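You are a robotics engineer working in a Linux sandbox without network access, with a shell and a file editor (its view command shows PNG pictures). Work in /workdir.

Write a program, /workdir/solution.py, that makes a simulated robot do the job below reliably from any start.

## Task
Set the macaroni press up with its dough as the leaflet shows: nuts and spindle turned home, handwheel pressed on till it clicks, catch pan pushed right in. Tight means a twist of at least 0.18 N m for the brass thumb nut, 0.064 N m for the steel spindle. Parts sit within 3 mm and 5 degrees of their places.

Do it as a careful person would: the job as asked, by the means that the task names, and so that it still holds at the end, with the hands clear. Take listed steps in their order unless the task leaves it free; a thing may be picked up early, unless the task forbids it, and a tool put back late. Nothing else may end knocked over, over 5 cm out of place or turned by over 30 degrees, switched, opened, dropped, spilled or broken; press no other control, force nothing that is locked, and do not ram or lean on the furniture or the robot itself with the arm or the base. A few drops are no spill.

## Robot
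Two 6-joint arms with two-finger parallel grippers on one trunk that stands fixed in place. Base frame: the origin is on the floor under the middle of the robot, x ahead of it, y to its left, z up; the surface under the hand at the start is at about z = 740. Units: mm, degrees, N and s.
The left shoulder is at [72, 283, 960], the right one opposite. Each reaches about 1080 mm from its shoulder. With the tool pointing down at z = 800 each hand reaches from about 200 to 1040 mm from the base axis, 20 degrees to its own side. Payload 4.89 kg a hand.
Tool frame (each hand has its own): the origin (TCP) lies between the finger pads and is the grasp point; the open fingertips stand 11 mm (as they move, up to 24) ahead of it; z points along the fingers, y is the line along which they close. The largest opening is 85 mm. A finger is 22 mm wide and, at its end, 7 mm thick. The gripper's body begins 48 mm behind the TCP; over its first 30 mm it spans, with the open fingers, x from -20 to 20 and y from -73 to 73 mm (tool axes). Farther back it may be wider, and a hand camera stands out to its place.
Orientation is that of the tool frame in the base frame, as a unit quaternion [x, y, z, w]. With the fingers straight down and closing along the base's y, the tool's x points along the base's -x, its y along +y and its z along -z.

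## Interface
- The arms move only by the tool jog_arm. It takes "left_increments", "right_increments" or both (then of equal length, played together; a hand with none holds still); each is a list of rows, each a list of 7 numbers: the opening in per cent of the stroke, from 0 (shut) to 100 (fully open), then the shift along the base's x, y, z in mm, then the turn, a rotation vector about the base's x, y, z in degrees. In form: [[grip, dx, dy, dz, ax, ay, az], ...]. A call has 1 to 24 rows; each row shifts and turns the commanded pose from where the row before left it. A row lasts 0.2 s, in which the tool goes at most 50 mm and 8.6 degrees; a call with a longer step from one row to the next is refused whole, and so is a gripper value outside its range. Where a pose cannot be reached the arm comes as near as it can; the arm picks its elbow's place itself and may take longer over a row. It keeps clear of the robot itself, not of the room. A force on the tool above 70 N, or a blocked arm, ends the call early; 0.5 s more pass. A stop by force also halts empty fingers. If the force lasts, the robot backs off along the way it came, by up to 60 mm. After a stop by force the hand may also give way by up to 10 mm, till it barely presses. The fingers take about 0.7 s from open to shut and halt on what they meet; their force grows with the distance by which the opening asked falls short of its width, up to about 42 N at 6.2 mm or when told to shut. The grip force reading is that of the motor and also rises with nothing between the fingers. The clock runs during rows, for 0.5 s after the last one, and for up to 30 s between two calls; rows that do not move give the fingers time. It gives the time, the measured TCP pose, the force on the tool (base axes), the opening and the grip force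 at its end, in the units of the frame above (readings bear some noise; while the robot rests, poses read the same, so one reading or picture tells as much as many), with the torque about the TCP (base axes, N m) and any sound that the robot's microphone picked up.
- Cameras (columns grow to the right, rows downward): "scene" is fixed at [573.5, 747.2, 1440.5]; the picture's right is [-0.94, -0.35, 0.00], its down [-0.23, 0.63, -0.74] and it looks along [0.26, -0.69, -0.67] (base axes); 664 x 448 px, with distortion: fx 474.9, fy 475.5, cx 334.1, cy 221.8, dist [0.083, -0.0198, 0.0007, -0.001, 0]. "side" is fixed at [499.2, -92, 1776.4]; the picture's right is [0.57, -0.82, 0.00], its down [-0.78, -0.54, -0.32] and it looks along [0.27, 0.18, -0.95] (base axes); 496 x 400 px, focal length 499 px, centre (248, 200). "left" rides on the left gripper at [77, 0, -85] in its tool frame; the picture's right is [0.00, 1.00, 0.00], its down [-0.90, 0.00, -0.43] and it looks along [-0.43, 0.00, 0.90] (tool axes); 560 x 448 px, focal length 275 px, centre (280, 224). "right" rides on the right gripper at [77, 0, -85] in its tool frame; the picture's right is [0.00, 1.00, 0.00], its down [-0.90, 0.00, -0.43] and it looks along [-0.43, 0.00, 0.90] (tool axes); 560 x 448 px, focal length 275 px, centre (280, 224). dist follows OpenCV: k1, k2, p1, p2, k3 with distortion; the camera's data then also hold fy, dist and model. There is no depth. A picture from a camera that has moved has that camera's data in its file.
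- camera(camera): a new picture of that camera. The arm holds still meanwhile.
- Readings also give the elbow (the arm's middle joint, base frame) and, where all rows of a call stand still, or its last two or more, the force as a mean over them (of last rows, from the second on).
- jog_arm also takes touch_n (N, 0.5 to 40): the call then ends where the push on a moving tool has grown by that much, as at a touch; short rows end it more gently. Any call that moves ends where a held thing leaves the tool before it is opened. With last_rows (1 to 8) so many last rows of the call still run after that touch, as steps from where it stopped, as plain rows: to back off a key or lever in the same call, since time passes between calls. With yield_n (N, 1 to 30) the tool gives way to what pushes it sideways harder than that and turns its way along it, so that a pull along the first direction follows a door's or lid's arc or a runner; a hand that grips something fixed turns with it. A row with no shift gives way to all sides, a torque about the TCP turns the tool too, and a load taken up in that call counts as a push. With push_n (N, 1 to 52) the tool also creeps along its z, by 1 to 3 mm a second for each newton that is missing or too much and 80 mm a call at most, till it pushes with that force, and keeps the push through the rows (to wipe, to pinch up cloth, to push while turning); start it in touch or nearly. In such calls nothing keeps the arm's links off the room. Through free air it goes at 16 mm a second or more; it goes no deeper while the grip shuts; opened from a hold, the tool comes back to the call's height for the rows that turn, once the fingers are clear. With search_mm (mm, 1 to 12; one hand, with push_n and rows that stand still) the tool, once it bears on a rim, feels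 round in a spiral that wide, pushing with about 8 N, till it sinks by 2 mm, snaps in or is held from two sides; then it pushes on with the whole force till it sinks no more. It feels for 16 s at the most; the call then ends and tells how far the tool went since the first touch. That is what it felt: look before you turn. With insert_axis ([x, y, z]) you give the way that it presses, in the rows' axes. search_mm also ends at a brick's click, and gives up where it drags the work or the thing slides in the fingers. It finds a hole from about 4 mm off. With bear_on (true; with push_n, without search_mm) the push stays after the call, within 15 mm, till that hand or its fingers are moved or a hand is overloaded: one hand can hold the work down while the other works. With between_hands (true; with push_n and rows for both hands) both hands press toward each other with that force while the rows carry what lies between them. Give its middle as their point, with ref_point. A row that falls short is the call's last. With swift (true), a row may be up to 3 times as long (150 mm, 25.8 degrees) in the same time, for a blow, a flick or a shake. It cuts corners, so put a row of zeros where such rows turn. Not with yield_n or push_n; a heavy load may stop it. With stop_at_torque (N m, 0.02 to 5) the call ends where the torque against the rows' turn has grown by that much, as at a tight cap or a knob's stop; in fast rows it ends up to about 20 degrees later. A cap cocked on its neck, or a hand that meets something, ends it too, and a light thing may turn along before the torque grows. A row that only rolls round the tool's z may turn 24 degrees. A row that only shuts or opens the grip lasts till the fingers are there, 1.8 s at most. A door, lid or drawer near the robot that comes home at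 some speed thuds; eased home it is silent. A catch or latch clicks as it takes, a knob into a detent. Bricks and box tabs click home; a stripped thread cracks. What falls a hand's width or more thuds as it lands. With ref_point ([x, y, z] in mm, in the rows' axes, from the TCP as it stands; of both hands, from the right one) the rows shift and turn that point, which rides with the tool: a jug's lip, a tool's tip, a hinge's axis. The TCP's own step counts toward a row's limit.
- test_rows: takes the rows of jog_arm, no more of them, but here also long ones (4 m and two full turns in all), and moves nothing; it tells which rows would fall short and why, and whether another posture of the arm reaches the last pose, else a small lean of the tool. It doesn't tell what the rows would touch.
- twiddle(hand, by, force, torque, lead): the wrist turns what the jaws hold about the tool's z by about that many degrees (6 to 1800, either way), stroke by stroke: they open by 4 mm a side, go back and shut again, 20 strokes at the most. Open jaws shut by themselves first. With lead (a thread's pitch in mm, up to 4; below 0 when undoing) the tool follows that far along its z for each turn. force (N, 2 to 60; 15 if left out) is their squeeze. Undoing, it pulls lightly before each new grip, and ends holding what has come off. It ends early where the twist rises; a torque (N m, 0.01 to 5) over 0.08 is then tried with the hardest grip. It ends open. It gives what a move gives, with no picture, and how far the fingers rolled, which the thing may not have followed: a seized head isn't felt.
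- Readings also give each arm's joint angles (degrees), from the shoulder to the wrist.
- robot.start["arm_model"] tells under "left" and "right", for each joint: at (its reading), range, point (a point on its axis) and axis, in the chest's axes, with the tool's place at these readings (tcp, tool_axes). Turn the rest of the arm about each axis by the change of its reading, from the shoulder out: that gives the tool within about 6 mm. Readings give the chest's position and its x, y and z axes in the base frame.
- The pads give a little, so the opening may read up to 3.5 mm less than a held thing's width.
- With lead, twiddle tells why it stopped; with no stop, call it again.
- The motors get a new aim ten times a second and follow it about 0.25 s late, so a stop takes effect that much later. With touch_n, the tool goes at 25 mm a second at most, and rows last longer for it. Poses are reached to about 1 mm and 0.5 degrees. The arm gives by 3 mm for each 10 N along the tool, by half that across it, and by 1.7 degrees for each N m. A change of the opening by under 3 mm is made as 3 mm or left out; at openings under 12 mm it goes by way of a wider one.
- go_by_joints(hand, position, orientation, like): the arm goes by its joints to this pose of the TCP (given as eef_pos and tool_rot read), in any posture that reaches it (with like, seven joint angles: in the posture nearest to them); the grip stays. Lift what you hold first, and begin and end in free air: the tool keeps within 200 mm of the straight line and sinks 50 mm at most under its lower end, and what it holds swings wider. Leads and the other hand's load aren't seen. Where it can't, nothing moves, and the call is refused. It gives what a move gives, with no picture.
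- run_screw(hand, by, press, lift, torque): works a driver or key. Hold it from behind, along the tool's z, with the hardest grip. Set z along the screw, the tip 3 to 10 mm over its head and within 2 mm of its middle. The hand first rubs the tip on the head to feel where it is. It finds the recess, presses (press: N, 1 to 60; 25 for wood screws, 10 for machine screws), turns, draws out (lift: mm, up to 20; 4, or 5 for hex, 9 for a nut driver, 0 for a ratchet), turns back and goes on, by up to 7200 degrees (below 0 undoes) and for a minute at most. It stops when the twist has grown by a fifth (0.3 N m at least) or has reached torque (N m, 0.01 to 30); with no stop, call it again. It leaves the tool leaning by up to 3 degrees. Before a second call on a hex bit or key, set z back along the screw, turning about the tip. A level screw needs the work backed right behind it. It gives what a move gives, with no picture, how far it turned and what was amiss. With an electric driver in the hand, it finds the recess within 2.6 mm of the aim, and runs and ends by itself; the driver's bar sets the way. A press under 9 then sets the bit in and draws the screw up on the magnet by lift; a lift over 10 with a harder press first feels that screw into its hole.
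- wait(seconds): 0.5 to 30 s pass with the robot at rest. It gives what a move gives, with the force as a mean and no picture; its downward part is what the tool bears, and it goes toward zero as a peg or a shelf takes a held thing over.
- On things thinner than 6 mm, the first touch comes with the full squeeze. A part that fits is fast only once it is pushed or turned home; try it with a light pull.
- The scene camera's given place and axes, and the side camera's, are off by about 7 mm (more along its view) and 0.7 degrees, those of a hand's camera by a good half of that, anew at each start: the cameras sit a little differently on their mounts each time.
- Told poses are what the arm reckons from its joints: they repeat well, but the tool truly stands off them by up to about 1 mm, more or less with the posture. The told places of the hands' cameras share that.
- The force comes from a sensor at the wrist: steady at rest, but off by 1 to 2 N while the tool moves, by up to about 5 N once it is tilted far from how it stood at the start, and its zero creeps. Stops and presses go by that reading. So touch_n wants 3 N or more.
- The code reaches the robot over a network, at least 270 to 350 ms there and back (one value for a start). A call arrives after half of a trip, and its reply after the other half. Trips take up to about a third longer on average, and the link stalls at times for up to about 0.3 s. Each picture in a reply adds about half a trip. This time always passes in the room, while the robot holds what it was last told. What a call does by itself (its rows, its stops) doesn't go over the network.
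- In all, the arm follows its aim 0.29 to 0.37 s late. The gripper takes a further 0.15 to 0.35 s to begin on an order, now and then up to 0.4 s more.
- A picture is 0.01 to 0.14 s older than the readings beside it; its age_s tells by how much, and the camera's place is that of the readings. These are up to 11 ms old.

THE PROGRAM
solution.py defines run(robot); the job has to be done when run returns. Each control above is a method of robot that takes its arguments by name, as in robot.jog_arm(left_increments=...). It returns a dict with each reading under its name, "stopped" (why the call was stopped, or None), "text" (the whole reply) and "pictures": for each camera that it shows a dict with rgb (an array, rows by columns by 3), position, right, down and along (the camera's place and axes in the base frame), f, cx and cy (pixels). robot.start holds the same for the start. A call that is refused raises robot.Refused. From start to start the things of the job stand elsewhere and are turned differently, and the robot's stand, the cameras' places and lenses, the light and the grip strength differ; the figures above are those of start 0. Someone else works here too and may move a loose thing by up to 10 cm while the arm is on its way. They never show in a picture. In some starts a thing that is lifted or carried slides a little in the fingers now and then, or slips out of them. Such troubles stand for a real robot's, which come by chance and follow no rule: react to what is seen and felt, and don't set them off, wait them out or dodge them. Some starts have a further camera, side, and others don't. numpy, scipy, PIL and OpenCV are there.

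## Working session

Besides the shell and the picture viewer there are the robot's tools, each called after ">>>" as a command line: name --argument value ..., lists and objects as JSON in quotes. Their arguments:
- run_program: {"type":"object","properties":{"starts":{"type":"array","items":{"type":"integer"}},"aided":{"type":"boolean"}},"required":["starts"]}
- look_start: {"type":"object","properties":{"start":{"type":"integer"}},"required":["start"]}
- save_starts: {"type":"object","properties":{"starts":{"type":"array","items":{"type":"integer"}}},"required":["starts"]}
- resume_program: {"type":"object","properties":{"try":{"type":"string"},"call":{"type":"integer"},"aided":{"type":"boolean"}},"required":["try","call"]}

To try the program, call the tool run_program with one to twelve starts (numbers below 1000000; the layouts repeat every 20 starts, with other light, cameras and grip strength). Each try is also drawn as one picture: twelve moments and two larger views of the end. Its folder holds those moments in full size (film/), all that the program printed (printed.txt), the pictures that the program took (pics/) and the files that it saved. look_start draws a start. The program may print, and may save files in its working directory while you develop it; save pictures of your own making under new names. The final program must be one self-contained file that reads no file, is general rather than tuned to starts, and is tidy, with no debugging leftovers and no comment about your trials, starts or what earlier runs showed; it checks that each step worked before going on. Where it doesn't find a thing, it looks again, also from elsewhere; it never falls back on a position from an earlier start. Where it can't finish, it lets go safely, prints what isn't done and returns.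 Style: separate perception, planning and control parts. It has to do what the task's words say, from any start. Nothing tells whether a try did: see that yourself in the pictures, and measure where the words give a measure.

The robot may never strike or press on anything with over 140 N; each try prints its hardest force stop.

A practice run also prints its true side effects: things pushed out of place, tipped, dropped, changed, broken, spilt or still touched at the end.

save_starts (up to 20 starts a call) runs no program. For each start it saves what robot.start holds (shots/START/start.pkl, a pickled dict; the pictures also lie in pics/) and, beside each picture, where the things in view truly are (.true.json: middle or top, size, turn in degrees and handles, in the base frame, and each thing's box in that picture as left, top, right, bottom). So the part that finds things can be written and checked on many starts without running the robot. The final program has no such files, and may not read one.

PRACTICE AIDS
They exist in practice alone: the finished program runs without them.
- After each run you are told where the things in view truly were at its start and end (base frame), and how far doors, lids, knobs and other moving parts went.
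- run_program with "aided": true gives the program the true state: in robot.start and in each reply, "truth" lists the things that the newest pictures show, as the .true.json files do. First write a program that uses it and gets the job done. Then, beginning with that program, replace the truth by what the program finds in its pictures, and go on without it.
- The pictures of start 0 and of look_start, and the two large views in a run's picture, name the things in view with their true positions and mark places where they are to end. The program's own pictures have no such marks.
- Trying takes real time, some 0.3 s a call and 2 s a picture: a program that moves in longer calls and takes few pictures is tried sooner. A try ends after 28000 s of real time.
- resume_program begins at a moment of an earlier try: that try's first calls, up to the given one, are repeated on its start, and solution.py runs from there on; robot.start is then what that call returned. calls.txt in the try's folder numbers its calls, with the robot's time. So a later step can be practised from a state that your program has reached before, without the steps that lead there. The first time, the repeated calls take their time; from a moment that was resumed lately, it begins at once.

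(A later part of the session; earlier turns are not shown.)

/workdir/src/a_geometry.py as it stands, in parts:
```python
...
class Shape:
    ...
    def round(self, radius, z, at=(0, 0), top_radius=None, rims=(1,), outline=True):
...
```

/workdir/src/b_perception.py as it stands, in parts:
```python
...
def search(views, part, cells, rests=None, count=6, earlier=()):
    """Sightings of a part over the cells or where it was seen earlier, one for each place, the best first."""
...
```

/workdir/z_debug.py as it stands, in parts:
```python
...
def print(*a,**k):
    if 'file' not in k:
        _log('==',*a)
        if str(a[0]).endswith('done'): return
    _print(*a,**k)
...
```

>>> run_program --starts '[300,301,302,303,304,305,306,307,308,309]'

```text
start 300: the program ran to its end; ended at 1090 s after 437 calls; force stops 0; side effects: none; picture: runs/037_start300/film.png
truly, at the start (base frame, mm): red press stand middle [702.0, 12.0, 837.0], turned -82.0 degrees; brass macaroni die middle [622.0, 345.0, 757.0], turned 104.0 degrees; steel barrel middle [848.0, 215.0, 786.0], turned -46.0 degrees; pasta dough middle [698.0, 353.0, 776.0], turned -169.0 degrees; white plunger middle [612.0, 240.0, 761.0], turned 141.0 degrees; red press bridge middle [640.0, -209.0, 756.0], turned -88.0 degrees; steel catch pan middle [797.0, 312.0, 759.0], turned -90.0 degrees; brass thumb nut middle [729.0, -139.0, 757.0], turned -78.0 degrees; brass thumb nut middle [739.0, -235.0, 757.0], turned -106.0 degrees; steel spindle middle [811.0, -260.0, 792.0], turned -88.0 degrees; black handwheel middle [863.0, -163.0, 757.0], turned 84.0 degrees; fittings board middle [730.0, -207.0, 759.0], turned -88.0 degrees; dough board middle [740.0, 260.0, 744.0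], turned -90.0 degrees
truly, at the end (base frame, mm): red press stand middle [702.0, 12.0, 837.0], turned -82.0 degrees; brass macaroni die middle [722.0, 15.0, 814.0], turned 82.0 degrees; steel barrel middle [723.0, 15.0, 847.0], turned -113.0 degrees; pasta dough middle [722.0, 13.0, 849.0], turned 139.0 degrees; white plunger middle [722.0, 15.0, 891.0], turned 56.0 degrees; red press bridge middle [722.0, 15.0, 915.0], turned -82.0 degrees; steel catch pan middle [705.0, 13.0, 764.0], turned -82.0 degrees; brass thumb nut middle [713.0, 78.0, 930.0], turned 8.0 degrees; brass thumb nut middle [731.0, -49.0, 930.0], turned 20.0 degrees; steel spindle middle [722.0, 15.0, 950.0], turned -108.0 degrees; black handwheel middle [722.0, 15.0, 995.0], turned 145.0 degrees; red napkin middle [719.0, -509.0, 758.0], its own corners [[714.0, -594.0, 741.0], [632.0, -475.0, 741.0], [662.0, -463.0, 741.0], [818.0, -476.0, 741.0]], 29% lying open; blue t-shirt middle [748.0, 604.0, 784.0], its own corners (two of the hem, then the upper outer ends) [[859.0, 608.0, 743.0], [745.0, 605.0, 741.0], [848.0, 675.0, 741.0], [823.0, 545.0, 741.0]], the middle of its top edge [625.0, 636.0, 743.0], 12% lying open
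plunger: it was moved

start 301: the program ran to its end; ended at 1088 s after 440 calls; force stops 0; side effects: none; picture: runs/037_start301/film.png
truly, at the start (base frame, mm): red press stand middle [593.0, -23.0, 837.0], turned -7.0 degrees; brass macaroni die middle [491.0, 165.0, 757.0], turned 83.0 degrees; steel barrel middle [668.0, 176.0, 786.0], turned -95.0 degrees; pasta dough middle [494.0, 260.0, 776.0], turned 179.0 degrees; white plunger middle [586.0, 184.0, 763.0], turned -95.0 degrees; red press bridge middle [501.0, -274.0, 756.0], turned -78.0 degrees; steel catch pan middle [637.0, 291.0, 759.0], turned 49.0 degrees; brass thumb nut middle [551.0, -159.0, 752.0], turned -114.0 degrees; brass thumb nut middle [552.0, -280.0, 757.0], turned 72.0 degrees; steel spindle middle [679.0, -293.0, 792.0], turned -78.0 degrees; black handwheel middle [669.0, -216.0, 762.0], turned 43.0 degrees; dough board middle [588.0, 229.0, 744.0], turned -95.0 degrees; fittings board middle [589.0, -256.0, 759.0], turned -78.0 degrees; blue t-shirt middle [598.0, 554.0, 784.0], its own corners (two of the hem, then the upper outer ends) [[709.0, 558.0, 743.0], [595.0, 555.0, 741.0], [698.0, 625.0, 741.0], [673.0, 495.0, 741.0]], the middle of its top edge [475.0, 586.0, 743.0], 12% lying open; press leaflet middle [849.0, 148.0, 873.0], turned -96.0 degrees; pasta basket middle [725.0, 389.0, 1472.0], turned -90.0 degrees
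truly, at the end (base frame, mm): red press stand middle [593.0, -23.0, 837.0], turned -7.0 degrees; brass macaroni die middle [596.0, -3.0, 814.0], turned 106.0 degrees; steel barrel middle [597.0, -3.0, 847.0], turned -86.0 degrees; pasta dough middle [598.0, -3.0, 849.0], turned 157.0 degrees; white plunger middle [596.0, -3.0, 891.0], turned -102.0 degrees; red press bridge middle [596.0, -3.0, 915.0], turned -7.0 degrees; steel catch pan middle [592.0, -20.0, 764.0], turned -8.0 degrees; brass thumb nut middle [532.0, 5.0, 930.0], turned -131.0 degrees; brass thumb nut middle [659.0, -11.0, 930.0], turned 178.0 degrees; steel spindle middle [596.0, -3.0, 950.0], turned -158.0 degrees; black handwheel middle [596.0, -3.0, 995.0], turned 95.0 degrees; blue t-shirt middle [598.0, 554.0, 784.0], its own corners (two of the hem, then the upper outer ends) [[709.0, 558.0, 743.0], [595.0, 555.0, 741.0], [698.0, 625.0, 741.0], [673.0, 495.0, 741.0]], the middle of its top edge [475.0, 586.0, 743.0], 12% lying open; red napkin middle [569.0, -559.0, 758.0], its own corners [[564.0, -644.0, 741.0], [482.0, -525.0, 741.0], [512.0, -513.0, 741.0], [668.0, -526.0, 741.0]], 29% lying open; fittings board middle [589.0, -256.0, 759.0], turned -78.0 degrees; dough board middle [588.0, 229.0, 744.0], turned -95.0 degrees
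plunger: stopped in row 7 (left hand): the held thing left the tool; the commanded pose is now the measured one

start 302: the program ran to its end; ended at 955 s after 379 calls; force stops 0; side effects: none; picture: runs/037_start302/film.png
truly, at the start (base frame, mm): red press stand middle [683.0, -131.0, 837.0], turned -164.0 degrees; brass macaroni die middle [592.0, 73.0, 757.0], turned -154.0 degrees; steel barrel middle [791.0, 34.0, 786.0], turned -137.0 degrees; pasta dough middle [649.0, 177.0, 776.0], turned -48.0 degrees; white plunger middle [701.0, 64.0, 763.0], turned -86.0 degrees; red press bridge middle [580.0, -352.0, 756.0], turned 87.0 degrees; steel catch pan middle [764.0, 200.0, 759.0], turned -101.0 degrees; brass thumb nut middle [677.0, -273.0, 757.0], turned -127.0 degrees; brass thumb nut middle [667.0, -424.0, 757.0], turned 137.0 degrees; steel spindle middle [759.0, -413.0, 792.0], turned -89.0 degrees; black handwheel middle [777.0, -342.0, 762.0], turned 97.0 degrees; fittings board middle [677.0, -360.0, 759.0], turned -89.0 degrees; dough board middle [696.0, 108.0, 744.0], turned -86.0 degrees; red napkin middle [669.0, -658.0, 758.0], its own corners [[664.0, -743.0, 741.0], [583.0, -625.0, 741.0], [612.0, -613.0, 741.0], [769.0, -625.0, 741.0]], 29% lying open; press leaflet middle [958.0, 92.0, 873.0], turned -87.0 degrees
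truly, at the end (base frame, mm): red press stand middle [683.0, -131.0, 837.0], turned -164.0 degrees; brass macaroni die middle [688.0, -151.0, 814.0], turned -153.0 degrees; steel barrel middle [688.0, -150.0, 847.0], turned -121.0 degrees; pasta dough middle [690.0, -152.0, 849.0], turned -46.0 degrees; white plunger middle [688.0, -150.0, 891.0], turned -100.0 degrees; red press bridge middle [688.0, -151.0, 915.0], turned -164.0 degrees; steel catch pan middle [684.0, -134.0, 764.0], turned -163.0 degrees; brass thumb nut middle [627.0, -169.0, 930.0], turned -62.0 degrees; brass thumb nut middle [750.0, -132.0, 930.0], turned -113.0 degrees; steel spindle middle [688.0, -151.0, 950.0], turned -134.0 degrees; black handwheel middle [688.0, -151.0, 995.0], turned 82.0 degrees; blue t-shirt middle [697.0, 455.0, 784.0], its own corners (two of the hem, then the upper outer ends) [[809.0, 458.0, 743.0], [695.0, 455.0, 741.0], [797.0, 526.0, 741.0], [773.0, 395.0, 741.0]], the middle of its top edge [574.0, 486.0, 743.0], 12% lying open; fittings board middle [677.0, -360.0, 759.0], turned -89.0 degrees; red napkin middle [669.0, -658.0, 758.0], its own corners [[664.0, -743.0, 741.0], [583.0, -625.0, 741.0], [612.0, -613.0, 741.0], [769.0, -625.0, 741.0]], 29% lying open

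start 303: the program ran to its end; ended at 1083 s after 418 calls; force stops 0; side effects: none; picture: runs/037_start303/film.png
truly, at the start (base frame, mm): red press stand middle [708.0, -25.0, 837.0], turned 31.0 degrees; brass macaroni die middle [567.0, 200.0, 756.0], turned 88.0 degrees; steel barrel middle [775.0, 165.0, 786.0], turned -90.0 degrees; pasta dough middle [610.0, 300.0, 776.0], turned -74.0 degrees; white plunger middle [692.0, 165.0, 763.0], turned -90.0 degrees; red press bridge middle [596.0, -250.0, 756.0], turned 83.0 degrees; steel catch pan middle [763.0, 309.0, 758.0], turned 75.0 degrees; brass thumb nut middle [660.0, -186.0, 757.0], turned 26.0 degrees; brass thumb nut middle [694.0, -342.0, 757.0], turned -87.0 degrees; steel spindle middle [770.0, -315.0, 792.0], turned -90.0 degrees; black handwheel middle [787.0, -252.0, 762.0], turned 105.0 degrees; fittings board middle [690.0, -260.0, 759.0], turned -90.0 degrees; dough board middle [690.0, 210.0, 744.0], turned -90.0 degrees; blue t-shirt middle [698.0, 554.0, 784.0], its own corners (two of the hem, then the upper outer ends) [[809.0, 558.0, 743.0], [695.0, 555.0, 741.0], [798.0, 625.0, 741.0], [773.0, 495.0, 741.0]], the middle of its top edge [575.0, 586.0, 743.0], 12% lying open; red napkin middle [669.0, -559.0, 758.0], its own corners [[664.0, -644.0, 741.0], [582.0, -525.0, 741.0], [612.0, -513.0, 741.0], [768.0, -526.0, 741.0]], 29% lying open; press leaflet middle [966.0, 123.0, 873.0], turned -86.0 degrees
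truly, at the end (base frame, mm): red press stand middle [708.0, -25.0, 837.0], turned 31.0 degrees; brass macaroni die middle [698.0, -8.0, 814.0], turned 99.0 degrees; steel barrel middle [698.0, -9.0, 847.0], turned -59.0 degrees; pasta dough middle [700.0, -7.0, 849.0], turned -74.0 degrees; white plunger middle [698.0, -8.0, 891.0], turned -89.0 degrees; red press bridge middle [698.0, -8.0, 915.0], turned -149.0 degrees; steel catch pan middle [708.0, -22.0, 764.0], turned 31.0 degrees; brass thumb nut middle [753.0, 25.0, 930.0], turned 120.0 degrees; brass thumb nut middle [643.0, -41.0, 930.0], turned 7.0 degrees; steel spindle middle [698.0, -8.0, 950.0], turned -111.0 degrees; black handwheel middle [698.0, -8.0, 995.0], turned 90.0 degrees; blue t-shirt middle [698.0, 554.0, 784.0], its own corners (two of the hem, then the upper outer ends) [[809.0, 558.0, 743.0], [695.0, 555.0, 741.0], [798.0, 625.0, 741.0], [773.0, 495.0, 741.0]], the middle of its top edge [575.0, 586.0, 743.0], 12% lying open; red napkin middle [669.0, -559.0, 758.0], its own corners [[664.0, -644.0, 741.0], [582.0, -525.0, 741.0], [612.0, -513.0, 741.0], [768.0, -526.0, 741.0]], 29% lying open; fittings board middle [690.0, -260.0, 759.0], turned -90.0 degrees; dough board middle [690.0, 210.0, 744.0], turned -90.0 degrees

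start 304: the program ran to its end; ended at 1172 s after 453 calls; force stops 0; side effects: none; picture: runs/037_start304/film.png
truly, at the start (base frame, mm): red press stand middle [653.0, 44.0, 837.0], turned -97.0 degrees; brass macaroni die middle [610.0, 215.0, 757.0], turned -90.0 degrees; steel barrel middle [798.0, 233.0, 786.0], turned 90.0 degrees; pasta dough middle [655.0, 413.0, 764.0], turned -7.0 degrees; white plunger middle [692.0, 215.0, 763.0], turned -90.0 degrees; red press bridge middle [562.0, -217.0, 755.0], turned 138.0 degrees; steel catch pan middle [790.0, 372.0, 756.0], turned 180.0 degrees; brass thumb nut middle [697.0, -165.0, 757.0], turned 37.0 degrees; brass thumb nut middle [680.0, -280.0, 757.0], turned 21.0 degrees; steel spindle middle [770.0, -265.0, 792.0], turned -90.0 degrees; black handwheel middle [780.0, -117.0, 762.0], turned -173.0 degrees; dough board middle [690.0, 260.0, 744.0], turned -90.0 degrees; fittings board middle [690.0, -210.0, 759.0], turned -90.0 degrees; blue t-shirt middle [698.0, 604.0, 784.0], its own corners (two of the hem, then the upper outer ends) [[809.0, 608.0, 743.0], [695.0, 605.0, 741.0], [798.0, 675.0, 741.0], [773.0, 545.0, 741.0]], the middle of its top edge [575.0, 636.0, 743.0], 12% lying open
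truly, at the end (base frame, mm): red press stand middle [653.0, 44.0, 837.0], turned -97.0 degrees; brass macaroni die middle [673.0, 41.0, 814.0], turned -111.0 degrees; steel barrel middle [672.0, 41.0, 847.0], turned 9.0 degrees; pasta dough middle [674.0, 43.0, 849.0], turned 60.0 degrees; white plunger middle [673.0, 42.0, 891.0], turned -126.0 degrees; red press bridge middle [673.0, 42.0, 915.0], turned -97.0 degrees; steel catch pan middle [655.0, 43.0, 764.0], turned -97.0 degrees; brass thumb nut middle [665.0, -22.0, 930.0], turned 133.0 degrees; brass thumb nut middle [680.0, 105.0, 930.0], turned 125.0 degrees; steel spindle middle [673.0, 42.0, 950.0], turned -118.0 degrees; black handwheel middle [673.0, 42.0, 995.0], turned -165.0 degrees; red napkin middle [669.0, -509.0, 758.0], its own corners [[664.0, -594.0, 741.0], [582.0, -475.0, 741.0], [612.0, -463.0, 741.0], [768.0, -476.0, 741.0]], 29% lying open; blue t-shirt middle [698.0, 604.0, 785.0], its own corners (two of the hem, then the upper outer ends) [[809.0, 608.0, 743.0], [695.0, 605.0, 741.0], [798.0, 675.0, 741.0], [773.0, 545.0, 741.0]], the middle of its top edge [575.0, 636.0, 743.0], 12% lying open; dough board middle [690.0, 260.0, 744.0], turned -90.0 degrees; fittings board middle [690.0, -210.0, 759.0], turned -90.0 degrees
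nut: it was moved

start 305: the program ran to its end; ended at 1108 s after 426 calls; force stops 0; side effects: none; picture: runs/037_start305/film.png
truly, at the start (base frame, mm): red press stand middle [678.0, 22.0, 837.0], turned 173.0 degrees; brass macaroni die middle [510.0, 188.0, 755.0], turned -119.0 degrees; steel barrel middle [744.0, 217.0, 786.0], turned 134.0 degrees; pasta dough middle [541.0, 414.0, 764.0], turned 2.0 degrees; white plunger middle [638.0, 214.0, 763.0], turned -90.0 degrees; red press bridge middle [536.0, -168.0, 756.0], turned -79.0 degrees; steel catch pan middle [673.0, 363.0, 757.0], turned -103.0 degrees; brass thumb nut middle [631.0, -141.0, 757.0], turned -176.0 degrees; brass thumb nut middle [599.0, -296.0, 757.0], turned -27.0 degrees; steel spindle middle [718.0, -279.0, 792.0], turned -94.0 degrees; black handwheel middle [763.0, -171.0, 762.0], turned -63.0 degrees; fittings board middle [641.0, -219.0, 759.0], turned -94.0 degrees; dough board middle [636.0, 259.0, 744.0], turned -90.0 degrees; press leaflet middle [919.0, 244.0, 873.0], turned -87.0 degrees; red napkin middle [619.0, -509.0, 758.0], its own corners [[614.0, -594.0, 741.0], [532.0, -475.0, 741.0], [562.0, -463.0, 741.0], [718.0, -476.0, 741.0]], 29% lying open; blue t-shirt middle [648.0, 604.0, 784.0], its own corners (two of the hem, then the upper outer ends) [[759.0, 608.0, 743.0], [645.0, 605.0, 741.0], [748.0, 675.0, 741.0], [723.0, 545.0, 741.0]], the middle of its top edge [525.0, 636.0, 743.0], 12% lying open
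truly, at the end (base frame, mm): red press stand middle [678.0, 22.0, 837.0], turned 173.0 degrees; brass macaroni die middle [676.0, 3.0, 814.0], turned 171.0 degrees; steel barrel middle [675.0, 2.0, 847.0], turned 112.0 degrees; pasta dough middle [677.0, 1.0, 849.0], turned -9.0 degrees; white plunger middle [675.0, 3.0, 891.0], turned -113.0 degrees; red press bridge middle [675.0, 2.0, 915.0], turned -7.0 degrees; steel catch pan middle [678.0, 20.0, 764.0], turned 174.0 degrees; brass thumb nut middle [739.0, -6.0, 930.0], turned -92.0 degrees; brass thumb nut middle [612.0, 10.0, 930.0], turned 108.0 degrees; steel spindle middle [675.0, 2.0, 950.0], turned -151.0 degrees; black handwheel middle [675.0, 2.0, 995.0], turned -44.0 degrees; red napkin middle [619.0, -509.0, 758.0], its own corners [[614.0, -594.0, 741.0], [532.0, -475.0, 741.0], [562.0, -463.0, 741.0], [718.0, -476.0, 741.0]], 29% lying open; blue t-shirt middle [648.0, 604.0, 784.0], its own corners (two of the hem, then the upper outer ends) [[759.0, 608.0, 743.0], [645.0, 605.0, 741.0], [748.0, 675.0, 741.0], [723.0, 545.0, 741.0]], the middle of its top edge [525.0, 636.0, 743.0], 12% lying open; dough board middle [636.0, 258.0, 744.0], turned -90.0 degrees; fittings board middle [641.0, -219.0, 759.0], turned -94.0 degrees

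start 306: the program ran to its end; ended at 1161 s after 454 calls; force stops 0; side effects: none; picture: runs/037_start306/film.png
truly, at the start (base frame, mm): red press stand middle [638.0, -129.0, 837.0], turned 177.0 degrees; brass macaroni die middle [521.0, 73.0, 757.0], turned 28.0 degrees; steel barrel middle [756.0, 32.0, 784.0], turned 26.0 degrees; pasta dough middle [522.0, 266.0, 764.0], turned -155.0 degrees; white plunger middle [636.0, 35.0, 763.0], turned -75.0 degrees; red press bridge middle [548.0, -369.0, 756.0], turned -82.0 degrees; steel catch pan middle [744.0, 207.0, 759.0], turned 3.0 degrees; brass thumb nut middle [631.0, -276.0, 757.0], turned -16.0 degrees; brass thumb nut middle [627.0, -399.0, 757.0], turned -82.0 degrees; steel spindle middle [723.0, -401.0, 792.0], turned -82.0 degrees; black handwheel middle [736.0, -326.0, 762.0], turned 145.0 degrees; dough board middle [640.0, 110.0, 744.0], turned -90.0 degrees; fittings board middle [637.0, -357.0, 759.0], turned -82.0 degrees; red napkin middle [619.0, -658.0, 758.0], its own corners [[614.0, -743.0, 741.0], [533.0, -625.0, 741.0], [562.0, -613.0, 741.0], [719.0, -625.0, 741.0]], 29% lying open; press leaflet middle [916.0, 84.0, 873.0], turned -89.0 degrees; blue t-shirt middle [647.0, 455.0, 784.0], its own corners (two of the hem, then the upper outer ends) [[759.0, 458.0, 743.0], [645.0, 455.0, 741.0], [747.0, 526.0, 741.0], [723.0, 395.0, 741.0]], the middle of its top edge [524.0, 486.0, 743.0], 12% lying open
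truly, at the end (base frame, mm): red press stand middle [638.0, -129.0, 837.0], turned 177.0 degrees; brass macaroni die middle [636.0, -149.0, 814.0], turned 25.0 degrees; steel barrel middle [636.0, -149.0, 847.0], turned 35.0 degrees; pasta dough middle [634.0, -149.0, 849.0], turned -70.0 degrees; white plunger middle [636.0, -149.0, 891.0], turned -93.0 degrees; red press bridge middle [636.0, -149.0, 915.0], turned -3.0 degrees; steel catch pan middle [637.0, -131.0, 764.0], turned 176.0 degrees; brass thumb nut middle [573.0, -146.0, 930.0], turned 64.0 degrees; brass thumb nut middle [701.0, -152.0, 930.0], turned 36.0 degrees; steel spindle middle [636.0, -149.0, 950.0], turned -147.0 degrees; black handwheel middle [636.0, -149.0, 995.0], turned 128.0 degrees; blue t-shirt middle [647.0, 455.0, 784.0], its own corners (two of the hem, then the upper outer ends) [[759.0, 458.0, 743.0], [645.0, 455.0, 741.0], [747.0, 526.0, 741.0], [723.0, 395.0, 741.0]], the middle of its top edge [524.0, 486.0, 743.0], 12% lying open; fittings board middle [637.0, -357.0, 759.0], turned -82.0 degrees; red napkin middle [619.0, -658.0, 758.0], its own corners [[614.0, -743.0, 741.0], [533.0, -625.0, 741.0], [562.0, -613.0, 741.0], [719.0, -625.0, 741.0]], 29% lying open
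dough: it gives way in the fingers

start 307: the program ran to its end; ended at 1126 s after 451 calls; force stops 0; side effects: none; picture: runs/037_start307/film.png
truly, at the start (base frame, mm): red press stand middle [597.0, -29.0, 837.0], turned -149.0 degrees; brass macaroni die middle [522.0, 177.0, 756.0], turned -124.0 degrees; steel barrel middle [730.0, 165.0, 786.0], turned -93.0 degrees; pasta dough middle [507.0, 311.0, 771.0], turned 2.0 degrees; white plunger middle [595.0, 261.0, 763.0], turned -93.0 degrees; red press bridge middle [544.0, -262.0, 756.0], turned -90.0 degrees; steel catch pan middle [690.0, 268.0, 759.0], turned -93.0 degrees; brass thumb nut middle [650.0, -263.0, 757.0], turned 178.0 degrees; brass thumb nut middle [603.0, -308.0, 757.0], turned -174.0 degrees; steel spindle middle [713.0, -317.0, 792.0], turned -90.0 degrees; black handwheel middle [732.0, -226.0, 762.0], turned 151.0 degrees; dough board middle [647.0, 215.0, 744.0], turned -93.0 degrees; fittings board middle [634.0, -262.0, 759.0], turned -90.0 degrees; press leaflet middle [912.0, 142.0, 873.0], turned -86.0 degrees; blue t-shirt middle [648.0, 554.0, 784.0], its own corners (two of the hem, then the upper outer ends) [[759.0, 558.0, 743.0], [645.0, 555.0, 741.0], [748.0, 625.0, 741.0], [723.0, 495.0, 741.0]], the middle of its top edge [525.0, 586.0, 743.0], 12% lying open
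truly, at the end (base frame, mm): red press stand middle [597.0, -29.0, 837.0], turned -150.0 degrees; brass macaroni die middle [607.0, -46.0, 814.0], turned -90.0 degrees; steel barrel middle [608.0, -46.0, 847.0], turned -63.0 degrees; pasta dough middle [606.0, -47.0, 849.0], turned 93.0 degrees; white plunger middle [607.0, -46.0, 891.0], turned -108.0 degrees; red press bridge middle [606.0, -46.0, 915.0], turned -149.0 degrees; steel catch pan middle [599.0, -31.0, 764.0], turned -150.0 degrees; brass thumb nut middle [552.0, -78.0, 930.0], turned -35.0 degrees; brass thumb nut middle [662.0, -14.0, 930.0], turned -49.0 degrees; steel spindle middle [606.0, -46.0, 950.0], turned -109.0 degrees; black handwheel middle [606.0, -46.0, 995.0], turned 150.0 degrees; blue t-shirt middle [648.0, 554.0, 784.0], its own corners (two of the hem, then the upper outer ends) [[759.0, 558.0, 743.0], [645.0, 555.0, 741.0], [748.0, 625.0, 741.0], [723.0, 495.0, 741.0]], the middle of its top edge [525.0, 586.0, 743.0], 12% lying open; red napkin middle [619.0, -559.0, 758.0], its own corners [[614.0, -644.0, 741.0], [532.0, -525.0, 741.0], [562.0, -513.0, 741.0], [718.0, -526.0, 741.0]], 29% lying open; fittings board middle [634.0, -262.0, 759.0], turned -90.0 degrees; dough board middle [647.0, 215.0, 744.0], turned -93.0 degrees
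dough: it gives way in the fingers

start 308: the program ran to its end; ended at 1086 s after 425 calls; force stops 0; side effects: none; picture: runs/037_start308/film.png
truly, at the start (base frame, mm): red press stand middle [702.0, 19.0, 837.0], turned 95.0 degrees; brass macaroni die middle [561.0, 186.0, 757.0], turned 73.0 degrees; steel barrel middle [740.0, 199.0, 786.0], turned 77.0 degrees; pasta dough middle [526.0, 294.0, 776.0], turned -47.0 degrees; white plunger middle [664.0, 183.0, 763.0], turned -87.0 degrees; red press bridge middle [550.0, -210.0, 756.0], turned -90.0 degrees; steel catch pan middle [680.0, 360.0, 759.0], turned 173.0 degrees; brass thumb nut middle [630.0, -132.0, 757.0], turned -10.0 degrees; brass thumb nut middle [631.0, -338.0, 748.0], turned 57.0 degrees; steel spindle middle [720.0, -265.0, 792.0], turned -90.0 degrees; black handwheel middle [704.0, -195.0, 762.0], turned 29.0 degrees; fittings board middle [640.0, -210.0, 759.0], turned -90.0 degrees; dough board middle [640.0, 260.0, 744.0], turned -90.0 degrees; press leaflet middle [910.0, 238.0, 873.0], turned -91.0 degrees; blue t-shirt middle [648.0, 604.0, 784.0], its own corners (two of the hem, then the upper outer ends) [[759.0, 608.0, 743.0], [645.0, 605.0, 741.0], [748.0, 675.0, 741.0], [723.0, 545.0, 741.0]], the middle of its top edge [525.0, 636.0, 743.0], 12% lying open; red napkin middle [619.0, -509.0, 758.0], its own corners [[614.0, -594.0, 741.0], [532.0, -475.0, 741.0], [562.0, -463.0, 741.0], [718.0, -476.0, 741.0]], 29% lying open
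truly, at the end (base frame, mm): red press stand middle [702.0, 19.0, 837.0], turned 95.0 degrees; brass macaroni die middle [681.0, 17.0, 814.0], turned 71.0 degrees; steel barrel middle [682.0, 17.0, 847.0], turned 7.0 degrees; pasta dough middle [681.0, 15.0, 849.0], turned -161.0 degrees; white plunger middle [682.0, 17.0, 891.0], turned -97.0 degrees; red press bridge middle [681.0, 18.0, 915.0], turned 95.0 degrees; steel catch pan middle [699.0, 20.0, 764.0], turned 95.0 degrees; brass thumb nut middle [687.0, -46.0, 930.0], turned 70.0 degrees; brass thumb nut middle [676.0, 81.0, 930.0], turned -168.0 degrees; steel spindle middle [681.0, 18.0, 950.0], turned -109.0 degrees; black handwheel middle [681.0, 18.0, 995.0], turned 79.0 degrees; red napkin middle [619.0, -509.0, 758.0], its own corners [[614.0, -594.0, 741.0], [532.0, -475.0, 741.0], [562.0, -463.0, 741.0], [718.0, -476.0, 741.0]], 29% lying open; blue t-shirt middle [648.0, 604.0, 784.0], its own corners (two of the hem, then the upper outer ends) [[759.0, 608.0, 743.0], [645.0, 605.0, 741.0], [748.0, 675.0, 741.0], [723.0, 545.0, 741.0]], the middle of its top edge [525.0, 636.0, 743.0], 12% lying open; dough board middle [640.0, 260.0, 744.0], turned -90.0 degrees; fittings board middle [640.0, -210.0, 759.0], turned -90.0 degrees
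pan: the fingers met something

start 309: the program ran to its end; ended at 1212 s after 473 calls; force stops 0; side effects: none; picture: runs/037_start309/film.png
truly, at the start (base frame, mm): red press stand middle [640.0, 25.0, 837.0], turned -90.0 degrees; brass macaroni die middle [551.0, 278.0, 757.0], turned 141.0 degrees; steel barrel middle [754.0, 173.0, 783.0], turned -163.0 degrees; pasta dough middle [560.0, 412.0, 764.0], turned 155.0 degrees; white plunger middle [642.0, 215.0, 763.0], turned -90.0 degrees; red press bridge middle [521.0, -180.0, 756.0], turned 126.0 degrees; steel catch pan middle [723.0, 330.0, 759.0], turned -73.0 degrees; brass thumb nut middle [692.0, -222.0, 757.0], turned -152.0 degrees; brass thumb nut middle [628.0, -303.0, 757.0], turned 0.0 degrees; steel spindle middle [723.0, -273.0, 792.0], turned -87.0 degrees; black handwheel middle [772.0, -154.0, 758.0], turned 32.0 degrees; dough board middle [640.0, 260.0, 744.0], turned -90.0 degrees; press leaflet middle [919.0, 187.0, 873.0], turned -93.0 degrees; fittings board middle [640.0, -222.0, 759.0], turned -87.0 degrees; red napkin middle [619.0, -509.0, 758.0], its own corners [[614.0, -594.0, 741.0], [532.0, -475.0, 741.0], [562.0, -463.0, 741.0], [718.0, -476.0, 741.0]], 29% lying open; blue t-shirt middle [648.0, 604.0, 784.0], its own corners (two of the hem, then the upper outer ends) [[759.0, 608.0, 743.0], [645.0, 605.0, 741.0], [748.0, 675.0, 741.0], [723.0, 545.0, 741.0]], the middle of its top edge [525.0, 636.0, 743.0], 12% lying open
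truly, at the end (base frame, mm): red press stand middle [640.0, 25.0, 837.0], turned -90.0 degrees; brass macaroni die middle [660.0, 25.0, 814.0], turned 76.0 degrees; steel barrel middle [660.0, 24.0, 847.0], turned 117.0 degrees; pasta dough middle [659.0, 23.0, 849.0], turned 25.0 degrees; white plunger middle [661.0, 24.0, 891.0], turned -123.0 degrees; red press bridge middle [660.0, 24.0, 915.0], turned -90.0 degrees; steel catch pan middle [643.0, 24.0, 764.0], turned -90.0 degrees; brass thumb nut middle [660.0, -39.0, 930.0], turned 24.0 degrees; brass thumb nut middle [660.0, 89.0, 930.0], turned 126.0 degrees; steel spindle middle [660.0, 24.0, 950.0], turned -112.0 degrees; black handwheel middle [660.0, 24.0, 995.0], turned 38.0 degrees; red napkin middle [619.0, -509.0, 758.0], its own corners [[614.0, -594.0, 741.0], [532.0, -475.0, 741.0], [562.0, -463.0, 741.0], [718.0, -476.0, 741.0]], 29% lying open; blue t-shirt middle [647.0, 604.0, 784.0], its own corners (two of the hem, then the upper outer ends) [[759.0, 608.0, 743.0], [645.0, 605.0, 741.0], [748.0, 675.0, 741.0], [723.0, 545.0, 741.0]], the middle of its top edge [525.0, 636.0, 743.0], 12% lying open; dough board middle [640.0, 260.0, 744.0], turned -90.0 degrees; fittings board middle [640.0, -222.0, 759.0], turned -87.0 degrees
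die: stopped in row 11 (left hand): the held thing left the tool; the commanded pose is now the measured one
```

```bash
cd /workdir && for r in runs/037_*; do echo == $r; grep -E "dough offset|held dough|lowered dough" $r/log.txt | tail -5 | cut -c1-200;  grep -B8 -E "== (nut|spindle): done" $r/log.txt | grep "screw height" | awk '{print $4,$6}' | tr '\n' ';'; echo; done
```

```text
== runs/037_start300
 212.3  held dough 0.74 [-0.78 -0.16  1.82  0.01  0.15  0.  ] at [723.3  15.9 971.8] t0 []
 215.6  held dough 0.74 [0. 0. 0. 0. 0. 0.] at [722.6  15.6 922.3] t0 []
 224.0  lowered dough [-0.   1.  -0.7] []
 233.1  dough offset [-2.5 -2.7] |3.7| barrel [-0.5 -0.3] [] [] []
 254.2  dough offset [ 0.2 -1.8] |1.8| barrel [1.5 0.7] [] [] []
-0.7 0.19;-0.7 0.28;0.3 0.23;0.3 0.44;0.1 0.10;0.1 0.14;
== runs/037_start301
 194.8  held dough 0.64 [0. 0. 0. 0. 0. 0.] at [594.8  -2.2 973.8] t0 []
 198.1  held dough 0.66 [0. 0. 0. 0. 0. 0.] at [594.   -2.4 922.3] t0 []
 206.6  lowered dough [ 0.4 -0.3  1.1] []
 215.4  dough offset [ 2.1 -0. ] |2.1| barrel [1.5 0.5] [] [] []
0.3 0.25;0.2 0.27;-0.1 -0.05;-0.1 0.29;-0.4 -0.11;-0.4 0.38;
== runs/037_start302
 197.9  held dough 0.60 [-1.31  0.07  1.13  0.04  0.03  0.  ] at [ 689.1 -152.1  971.8] t0 []
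 201.4  held dough 0.73 [0. 0. 0. 0. 0. 0.] at [ 688.5 -151.6  922. ] t0 []
 210.2  lowered dough [ 0.3 -0.1  0.6] []
 219.3  dough offset [ 1.6 -0.9] |1.8| barrel [0.2 0.5] [] [] []
0.1 0.22;0.1 0.26;-0.5 0.23;-0.5 0.38;0.6 0.10;0.6 0.44;
== runs/037_start303
 257.6  held dough 0.76 [-1.1   0.17  1.7  -0.11  0.17 -0.  ] at [699.4  -7.5 973. ] t1 []
 261.0  held dough 0.79 [0. 0. 0. 0. 0. 0.] at [699.   -8.4 922.9] t0 []
 269.8  lowered dough [0.1 0.3 1.2] []
 279.5  dough offset [1.6 1.1] |1.9| barrel [ 0.3 -1. ] [] [] []
0.3 0.18;0.2 0.36;0.1 0.21;0.1 0.33;-0.1 0.09;-0.1 0.11;
== runs/037_start304
 282.0  held dough 0.71 [-0.74  0.07  4.2  -0.01  0.05  0.  ] at [672.4  40.9 969.4] t0 []
 285.5  held dough 0.74 [0. 0. 0. 0. 0. 0.] at [672.4  40.5 922.1] t0 []
 294.6  lowered dough [ 0.2 -0.3 -0.9] []
 304.7  dough offset [2. 3.] |3.6| barrel [-0.1  1. ] [] [] []
 327.2  dough offset [0.8 1.3] |1.6| barrel [-0.8 -0.9] [] [] []
0.3 0.19;0.3 0.47;1.9 0.24;1.9 0.38;0.5 0.10;0.5 0.14;
== runs/037_start305
 274.9  held dough 0.64 [-3.38  0.1   0.87 -0.03 -9.35  0.02] at [478.7 452.4 799. ] t9 []
 320.8  held dough 0.57 [0. 0. 0. 0. 0. 0.] at [674.8   2.3 974. ] t0 []
 324.2  held dough 0.69 [0. 0. 0. 0. 0. 0.] at [674.8   2.  921.3] t0 []
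 333.0  lowered dough [ 0.1  0.2 -0.7] []
 342.0  dough offset [ 1.2 -1. ] |1.6| barrel [-0.4 -0. ] [] [] []
0.4 -0.04;0.4 0.27;0.1 0.25;0.1 0.37;0.3 0.09;0.3 0.11;
== runs/037_start306
 302.6  held dough 0.67 [-3.25 -0.08  1.42 -0.1  -7.08  0.09] at [450.9 256.4 798.7] t7 []
 379.1  held dough 0.72 [-2.57 -0.03  3.07 -0.07 -0.46 -0.  ] at [ 638.4 -147.9  970.5] t0 []
 382.6  held dough 0.74 [0. 0. 0. 0. 0. 0.] at [ 637.  -147.4  921.1] t0 []
 391.4  lowered dough [ 0.2 -0.2  1.2] []
 400.4  dough offset [-2.1  0.2] |2.1| barrel [-0.3  0.2] [] [] []
-0.0 0.24;-0.0 0.29;-0.5 0.24;-0.5 0.41;-0.0 0.10;-0.1 0.11;
== runs/037_start307
 367.9  held dough 0.69 [-2.52  0.37  1.34  0.1  -1.19  0.  ] at [608.6 -43.9 972.8] t1 []
 371.2  held dough 0.76 [0. 0. 0. 0. 0. 0.] at [606.1 -45.7 922.7] t0 []
 380.0  lowered dough [ 0.4 -0.3 -1. ] []
 389.1  dough offset [-2.6 -0. ] |2.6| barrel [-0.5  0.1] [] [] []
 410.0  dough offset [-2.2 -0.4] |2.2| barrel [ 1.4 -0.1] [] [] []
0.3 0.20;0.3 0.33;0.5 -0.04;0.4 0.26;-0.1 0.09;-0.1 0.11;
== runs/037_start308
 316.1  held dough 0.71 [0. 0. 0. 0. 0. 0.] at [680.8  17.5 974.9] t0 []
 319.5  held dough 0.74 [0. 0. 0. 0. 0. 0.] at [681.3  16.2 922.6] t0 []
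 328.1  lowered dough [ 0.9 -0.1 -0.8] []
 337.6  dough offset [-1.1 -1.8] |2.1| barrel [ 0.2 -0.2] [] [] []
0.1 0.24;0.1 0.41;-0.4 0.16;-0.4 0.33;-1.0 0.10;-1.1 0.12;
== runs/037_start309
 341.6  held dough 0.64 [-4.26  0.15  1.69 -0.04 -9.76  0.03] at [494.7 465.8 799.9] t10 []
 388.5  held dough 0.73 [-1.51 -0.32  1.42 -0.03  0.14 -0.  ] at [659.7  21.7 972.3] t0 []
 391.8  held dough 0.78 [0. 0. 0. 0. 0. 0.] at [658.2  23.7 922.3] t0 []
 400.6  lowered dough [ 1.  -0.2  1.6] []
 410.8  dough offset [-1.3 -1.4] |1.9| barrel [-0.4 -0.7] [] [] []
0.1 0.24;0.1 0.30;0.2 0.21;0.2 0.34;0.4 0.10;0.4 0.11;
```

```bash
cd /workdir && grep -B14 -A45 "pan: the fingers met" runs/037_start308/log.txt | sed -e 's/stopped in row/ROW/; s/  */ /g' | cut -c1-170
```

```text
 962.8 jog r n17 p[ 431. -420.5 1039.7] roll-21 w85.2/85 ff0.0 F[-0.2 -0.3 0.1] Mz0.01 
 970.7 jog l n29 p[740.5 21. 999.8] roll165 w85.2/85 ff0.1 F[1.6 0.3 1.1] Mz0.0 
 970.7 look #75 l [-0.3 0.3 0.1]
 974.0 jog l n9 p[740.1 22.2 999.9] roll124 w85.2/85 ff0.1 F[1.6 0.6 0.1] Mz0.0 
 974.0 look #76 l [-0.2 -0.1 0.4]
 974.0 stand [680.9 16.6 740.2] y95 t0.0 moved 0.4 [] 0.84
 974.0 on press pan 0.77 [733.5 20.9 754.9] y95 t1.5
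 974.0 pan on stand [ -0.5 -52.8 14.7] y0 t1.5 []
 974.0 plan_pan_push 2.61 [756.4 48.1 784.9] y95 t140.0
 974.0 plan_pan_push 0.52 [769. 3.3 786.9] y-96 t144.5
 986.1 jog l n23 p[ 431.1 419.9 1040.3] roll21 w85.2/85 ff0.1 F[ 0.3 -0.2 0.4] Mz-0.01 
 988.3 jog r n1 p[ 431. -420.5 1039.8] roll-21 w0.0/0 ff28.7 F[-0.2 -0.5 0.4] Mz0.0 
 996.0 jog r n28 p[831.4 8.5 822.2] roll-82 w0.0/0 ff28.9 F[ 0.2 -1.2 0.8] Mz-0.03 
 999.4 jog r n12 {'touch_n': 5.0} p[830.9 8.8 792.1] roll-83 w0.0/0 ff28.7 F[-0.6 -1.4 1.6] Mz-0.06 ROW 12 (right hand): the force on the tool changed by as much as was a
 999.4 == pan: the fingers met something
1000.8 jog r n2 p[831. 8.8 792.1] roll-83 w0.0/0 ff28.9 F[-0.7 -1.2 1.5] Mz-0.04 
1002.3 jog r n1 p[830.8 8.7 792.6] roll-83 w12.0/12 ff0.0 F[-1.2 -0.4 2.4] Mz0.01 
1005.5 jog r n11 {'touch_n': 6} p[841.2 -5.4 816.2] roll-84 w12.0/12 ff0.1 F[-0.2 -1.2 0.5] Mz-0.08 
1006.9 jog r n2 p[841.1 -5.4 816. ] roll-84 w12.0/12 ff0.1 F[-0.3 -1.1 0.8] Mz-0.07 
1011.9 jog r n20 p[ 740.3 22.3 1000.8] roll-132 w85.2/85 ff0.1 F[ 0.6 -0.7 0. ] Mz-0.01 
1011.9 look #77 r [ 1.2 -0.1 0.2]
1022.3 jog r n39 p[ 740.5 21.9 1030. ] roll145 w85.2/85 ff0.1 F[ 0.1 -0.4 -0.2] Mz0.0 
1022.3 look #78 r [0.7 0.6 0.2]
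1022.3 stand [680.8 17.1 739.8] y95 t0.0 moved 0.5 [] 0.77
1022.3 on press pan 0.72 [733.6 21.5 754.9] y95 t1.5
1022.3 pan on stand [ -0.4 -53. 15.1] y0 t1.5 []
1022.3 plan_pan_push 2.79 [756.3 48.6 784.5] y95 t140.0
1022.3 plan_pan_push 0.53 [768.9 3.8 786.5] y-96 t144.5
1030.7 jog r n1 p[ 740.5 21.9 1030. ] roll145 w0.0/0 ff28.4 F[ 0.1 -0.6 -0.1] Mz0.0 
1042.2 jog r n47 p[831.8 9.4 820.8] roll-82 w0.0/0 ff29.1 F[ 0.2 -0.6 0.1] Mz0.01 
1045.5 jog r n12 {'touch_n': 5.0} p[831.6 9.2 786.4] roll-82 w0.0/0 ff28.8 F[ 0.2 -1.1 0.6] Mz-0.02 
1046.9 jog r n2 p[831.7 9.2 786.6] roll-82 w0.0/0 ff28.8 F[ 0.2 -1. 0.5] Mz-0.02 
1056.5 jog r n37 {'touch_n': 6} p[762.3 1.7 787.7] roll-82 w0.0/0 ff29.0 F[ 2.9 -0.7 0.1] Mz-0.03 ROW 13 (right hand): the force on the tool changed by as much as was ask
1058.5 jog r n5 p[776.6 3.2 786.1] roll-82 w0.0/0 ff29.0 F[ 0.2 -0.8 -0.2] Mz-0.02 
1061.0 jog r n8 p[776.3 3.2 836.7] roll-82 w0.0/0 ff29.1 F[ 0.5 -0.9 0.2] Mz0.01 
1065.8 jog r n19 p[740.4 23.4 999.7] roll-132 w85.2/85 ff0.0 F[ 0.2 -0.4 -0.1] Mz0.0 
1065.8 look #79 r [1. 0.1 0.3]
1076.2 jog r n39 p[ 740.1 23.9 1029. ] roll146 w85.2/85 ff0.1 F[ 0.4 -0.2 0.4] Mz0.0 
1076.2 look #80 r [ 0.9 0.7 -0. ]
1076.2 stand [680.8 17.3 739.8] y95 t0.0 moved 0.2 [] 0.79
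1076.2 on press pan 0.48 [679.5 17.4 753.7] y95 t0.1
1076.2 pan on stand [ 0.2 1.2 14. ] y0 t0.1 []
1076.2 == pan: done
1086.3 jog r n30 p[ 430.5 -421.2 1040.3] roll-21 w85.2/85 ff0.0 F[ 0.7 -0.4 -0.1] Mz-0.01 
1086.3 END
```

```bash
cd /workdir && grep -h "dough offset" runs/03[2-5]_*/log.txt | python -c "
import sys,re,numpy as np
R=[]
for l in sys.stdin:
    m=re.search(r'offset \[\s*(\S+)\s+(\S+)\s*\]',l); t=re.findall(r'\(([^()]*)\)',l)
    if len(t)<3: continue
    d,b,s=[np.array(eval(x),float) for x in t[:3]]
    a=np.radians(s[3]); ax=s[:2]+20*np.array([-np.sin(a),np.cos(a)])
    o=np.array([float(m[1]),float(m[2])]); tr=d[:2]-ax
    u=o/np.linalg.norm(o); R.append((np.linalg.norm(o),tr@u,(tr-o)@[-u[1],u[0]]))
R=np.array(sorted(R)); print(len(R)); print(R.round(1).T)
k=R[:,0]>1.2; print('bias',(R[k,1]-R[k,0]).mean(),'sd',(R[k,1]-R[k,0]).std(),'across sd',R[k,2].std())
"
```

```text
49
[[ 0.1  0.3  0.4  0.5  0.5  0.6  0.6  0.8  0.8  0.8  0.9  1.   1.   1.1
   1.1  1.2  1.2  1.3  1.3  1.4  1.4  1.5  1.5  1.5  1.6  1.7  1.7  1.8
   1.9  2.   2.   2.   2.1  2.2  2.4  2.5  2.6  2.6  2.7  2.7  2.7  2.7
   2.8  2.8  2.9  3.   3.   3.1  3.5]
 [-0.5  1.2  0.  -0.4  1.3  1.4  0.9  1.4  0.   1.3  0.9  0.9  1.6  1.6
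   1.9  2.2  1.8  1.   1.1  1.1  1.4  1.4  1.2  1.5  2.1  1.5  1.4  0.3
   1.2  1.8  3.1  2.5  2.3  2.3  1.1  2.2  1.1  1.8  2.4  2.1  3.3  3.5
   2.5  3.6  2.4 -0.1 -3.2  3.8  3. ]
 [-0.5 -0.8 -1.3  0.2 -0.6 -0.2  0.2 -0.3  0.7 -0.9 -0.6  0.5  0.8 -0.1
  -0.  -0.5 -0.1  0.4  0.3 -0.3  2.1 -0.4 -0.6 -0.3  0.8 -1.5  1.1  1.4
  -0.5 -0.1  0.7  0.6 -0.7  0.1  0.6  0.1  0.6 -0.   0.5 -0.1  0.4 -2.9
  -0.6  0.5  1.   1.  -8.3  0.2 -1.2]]
bias -0.36426323393917626 sd 1.2868482459993245 across sd 1.6692932672716303
```

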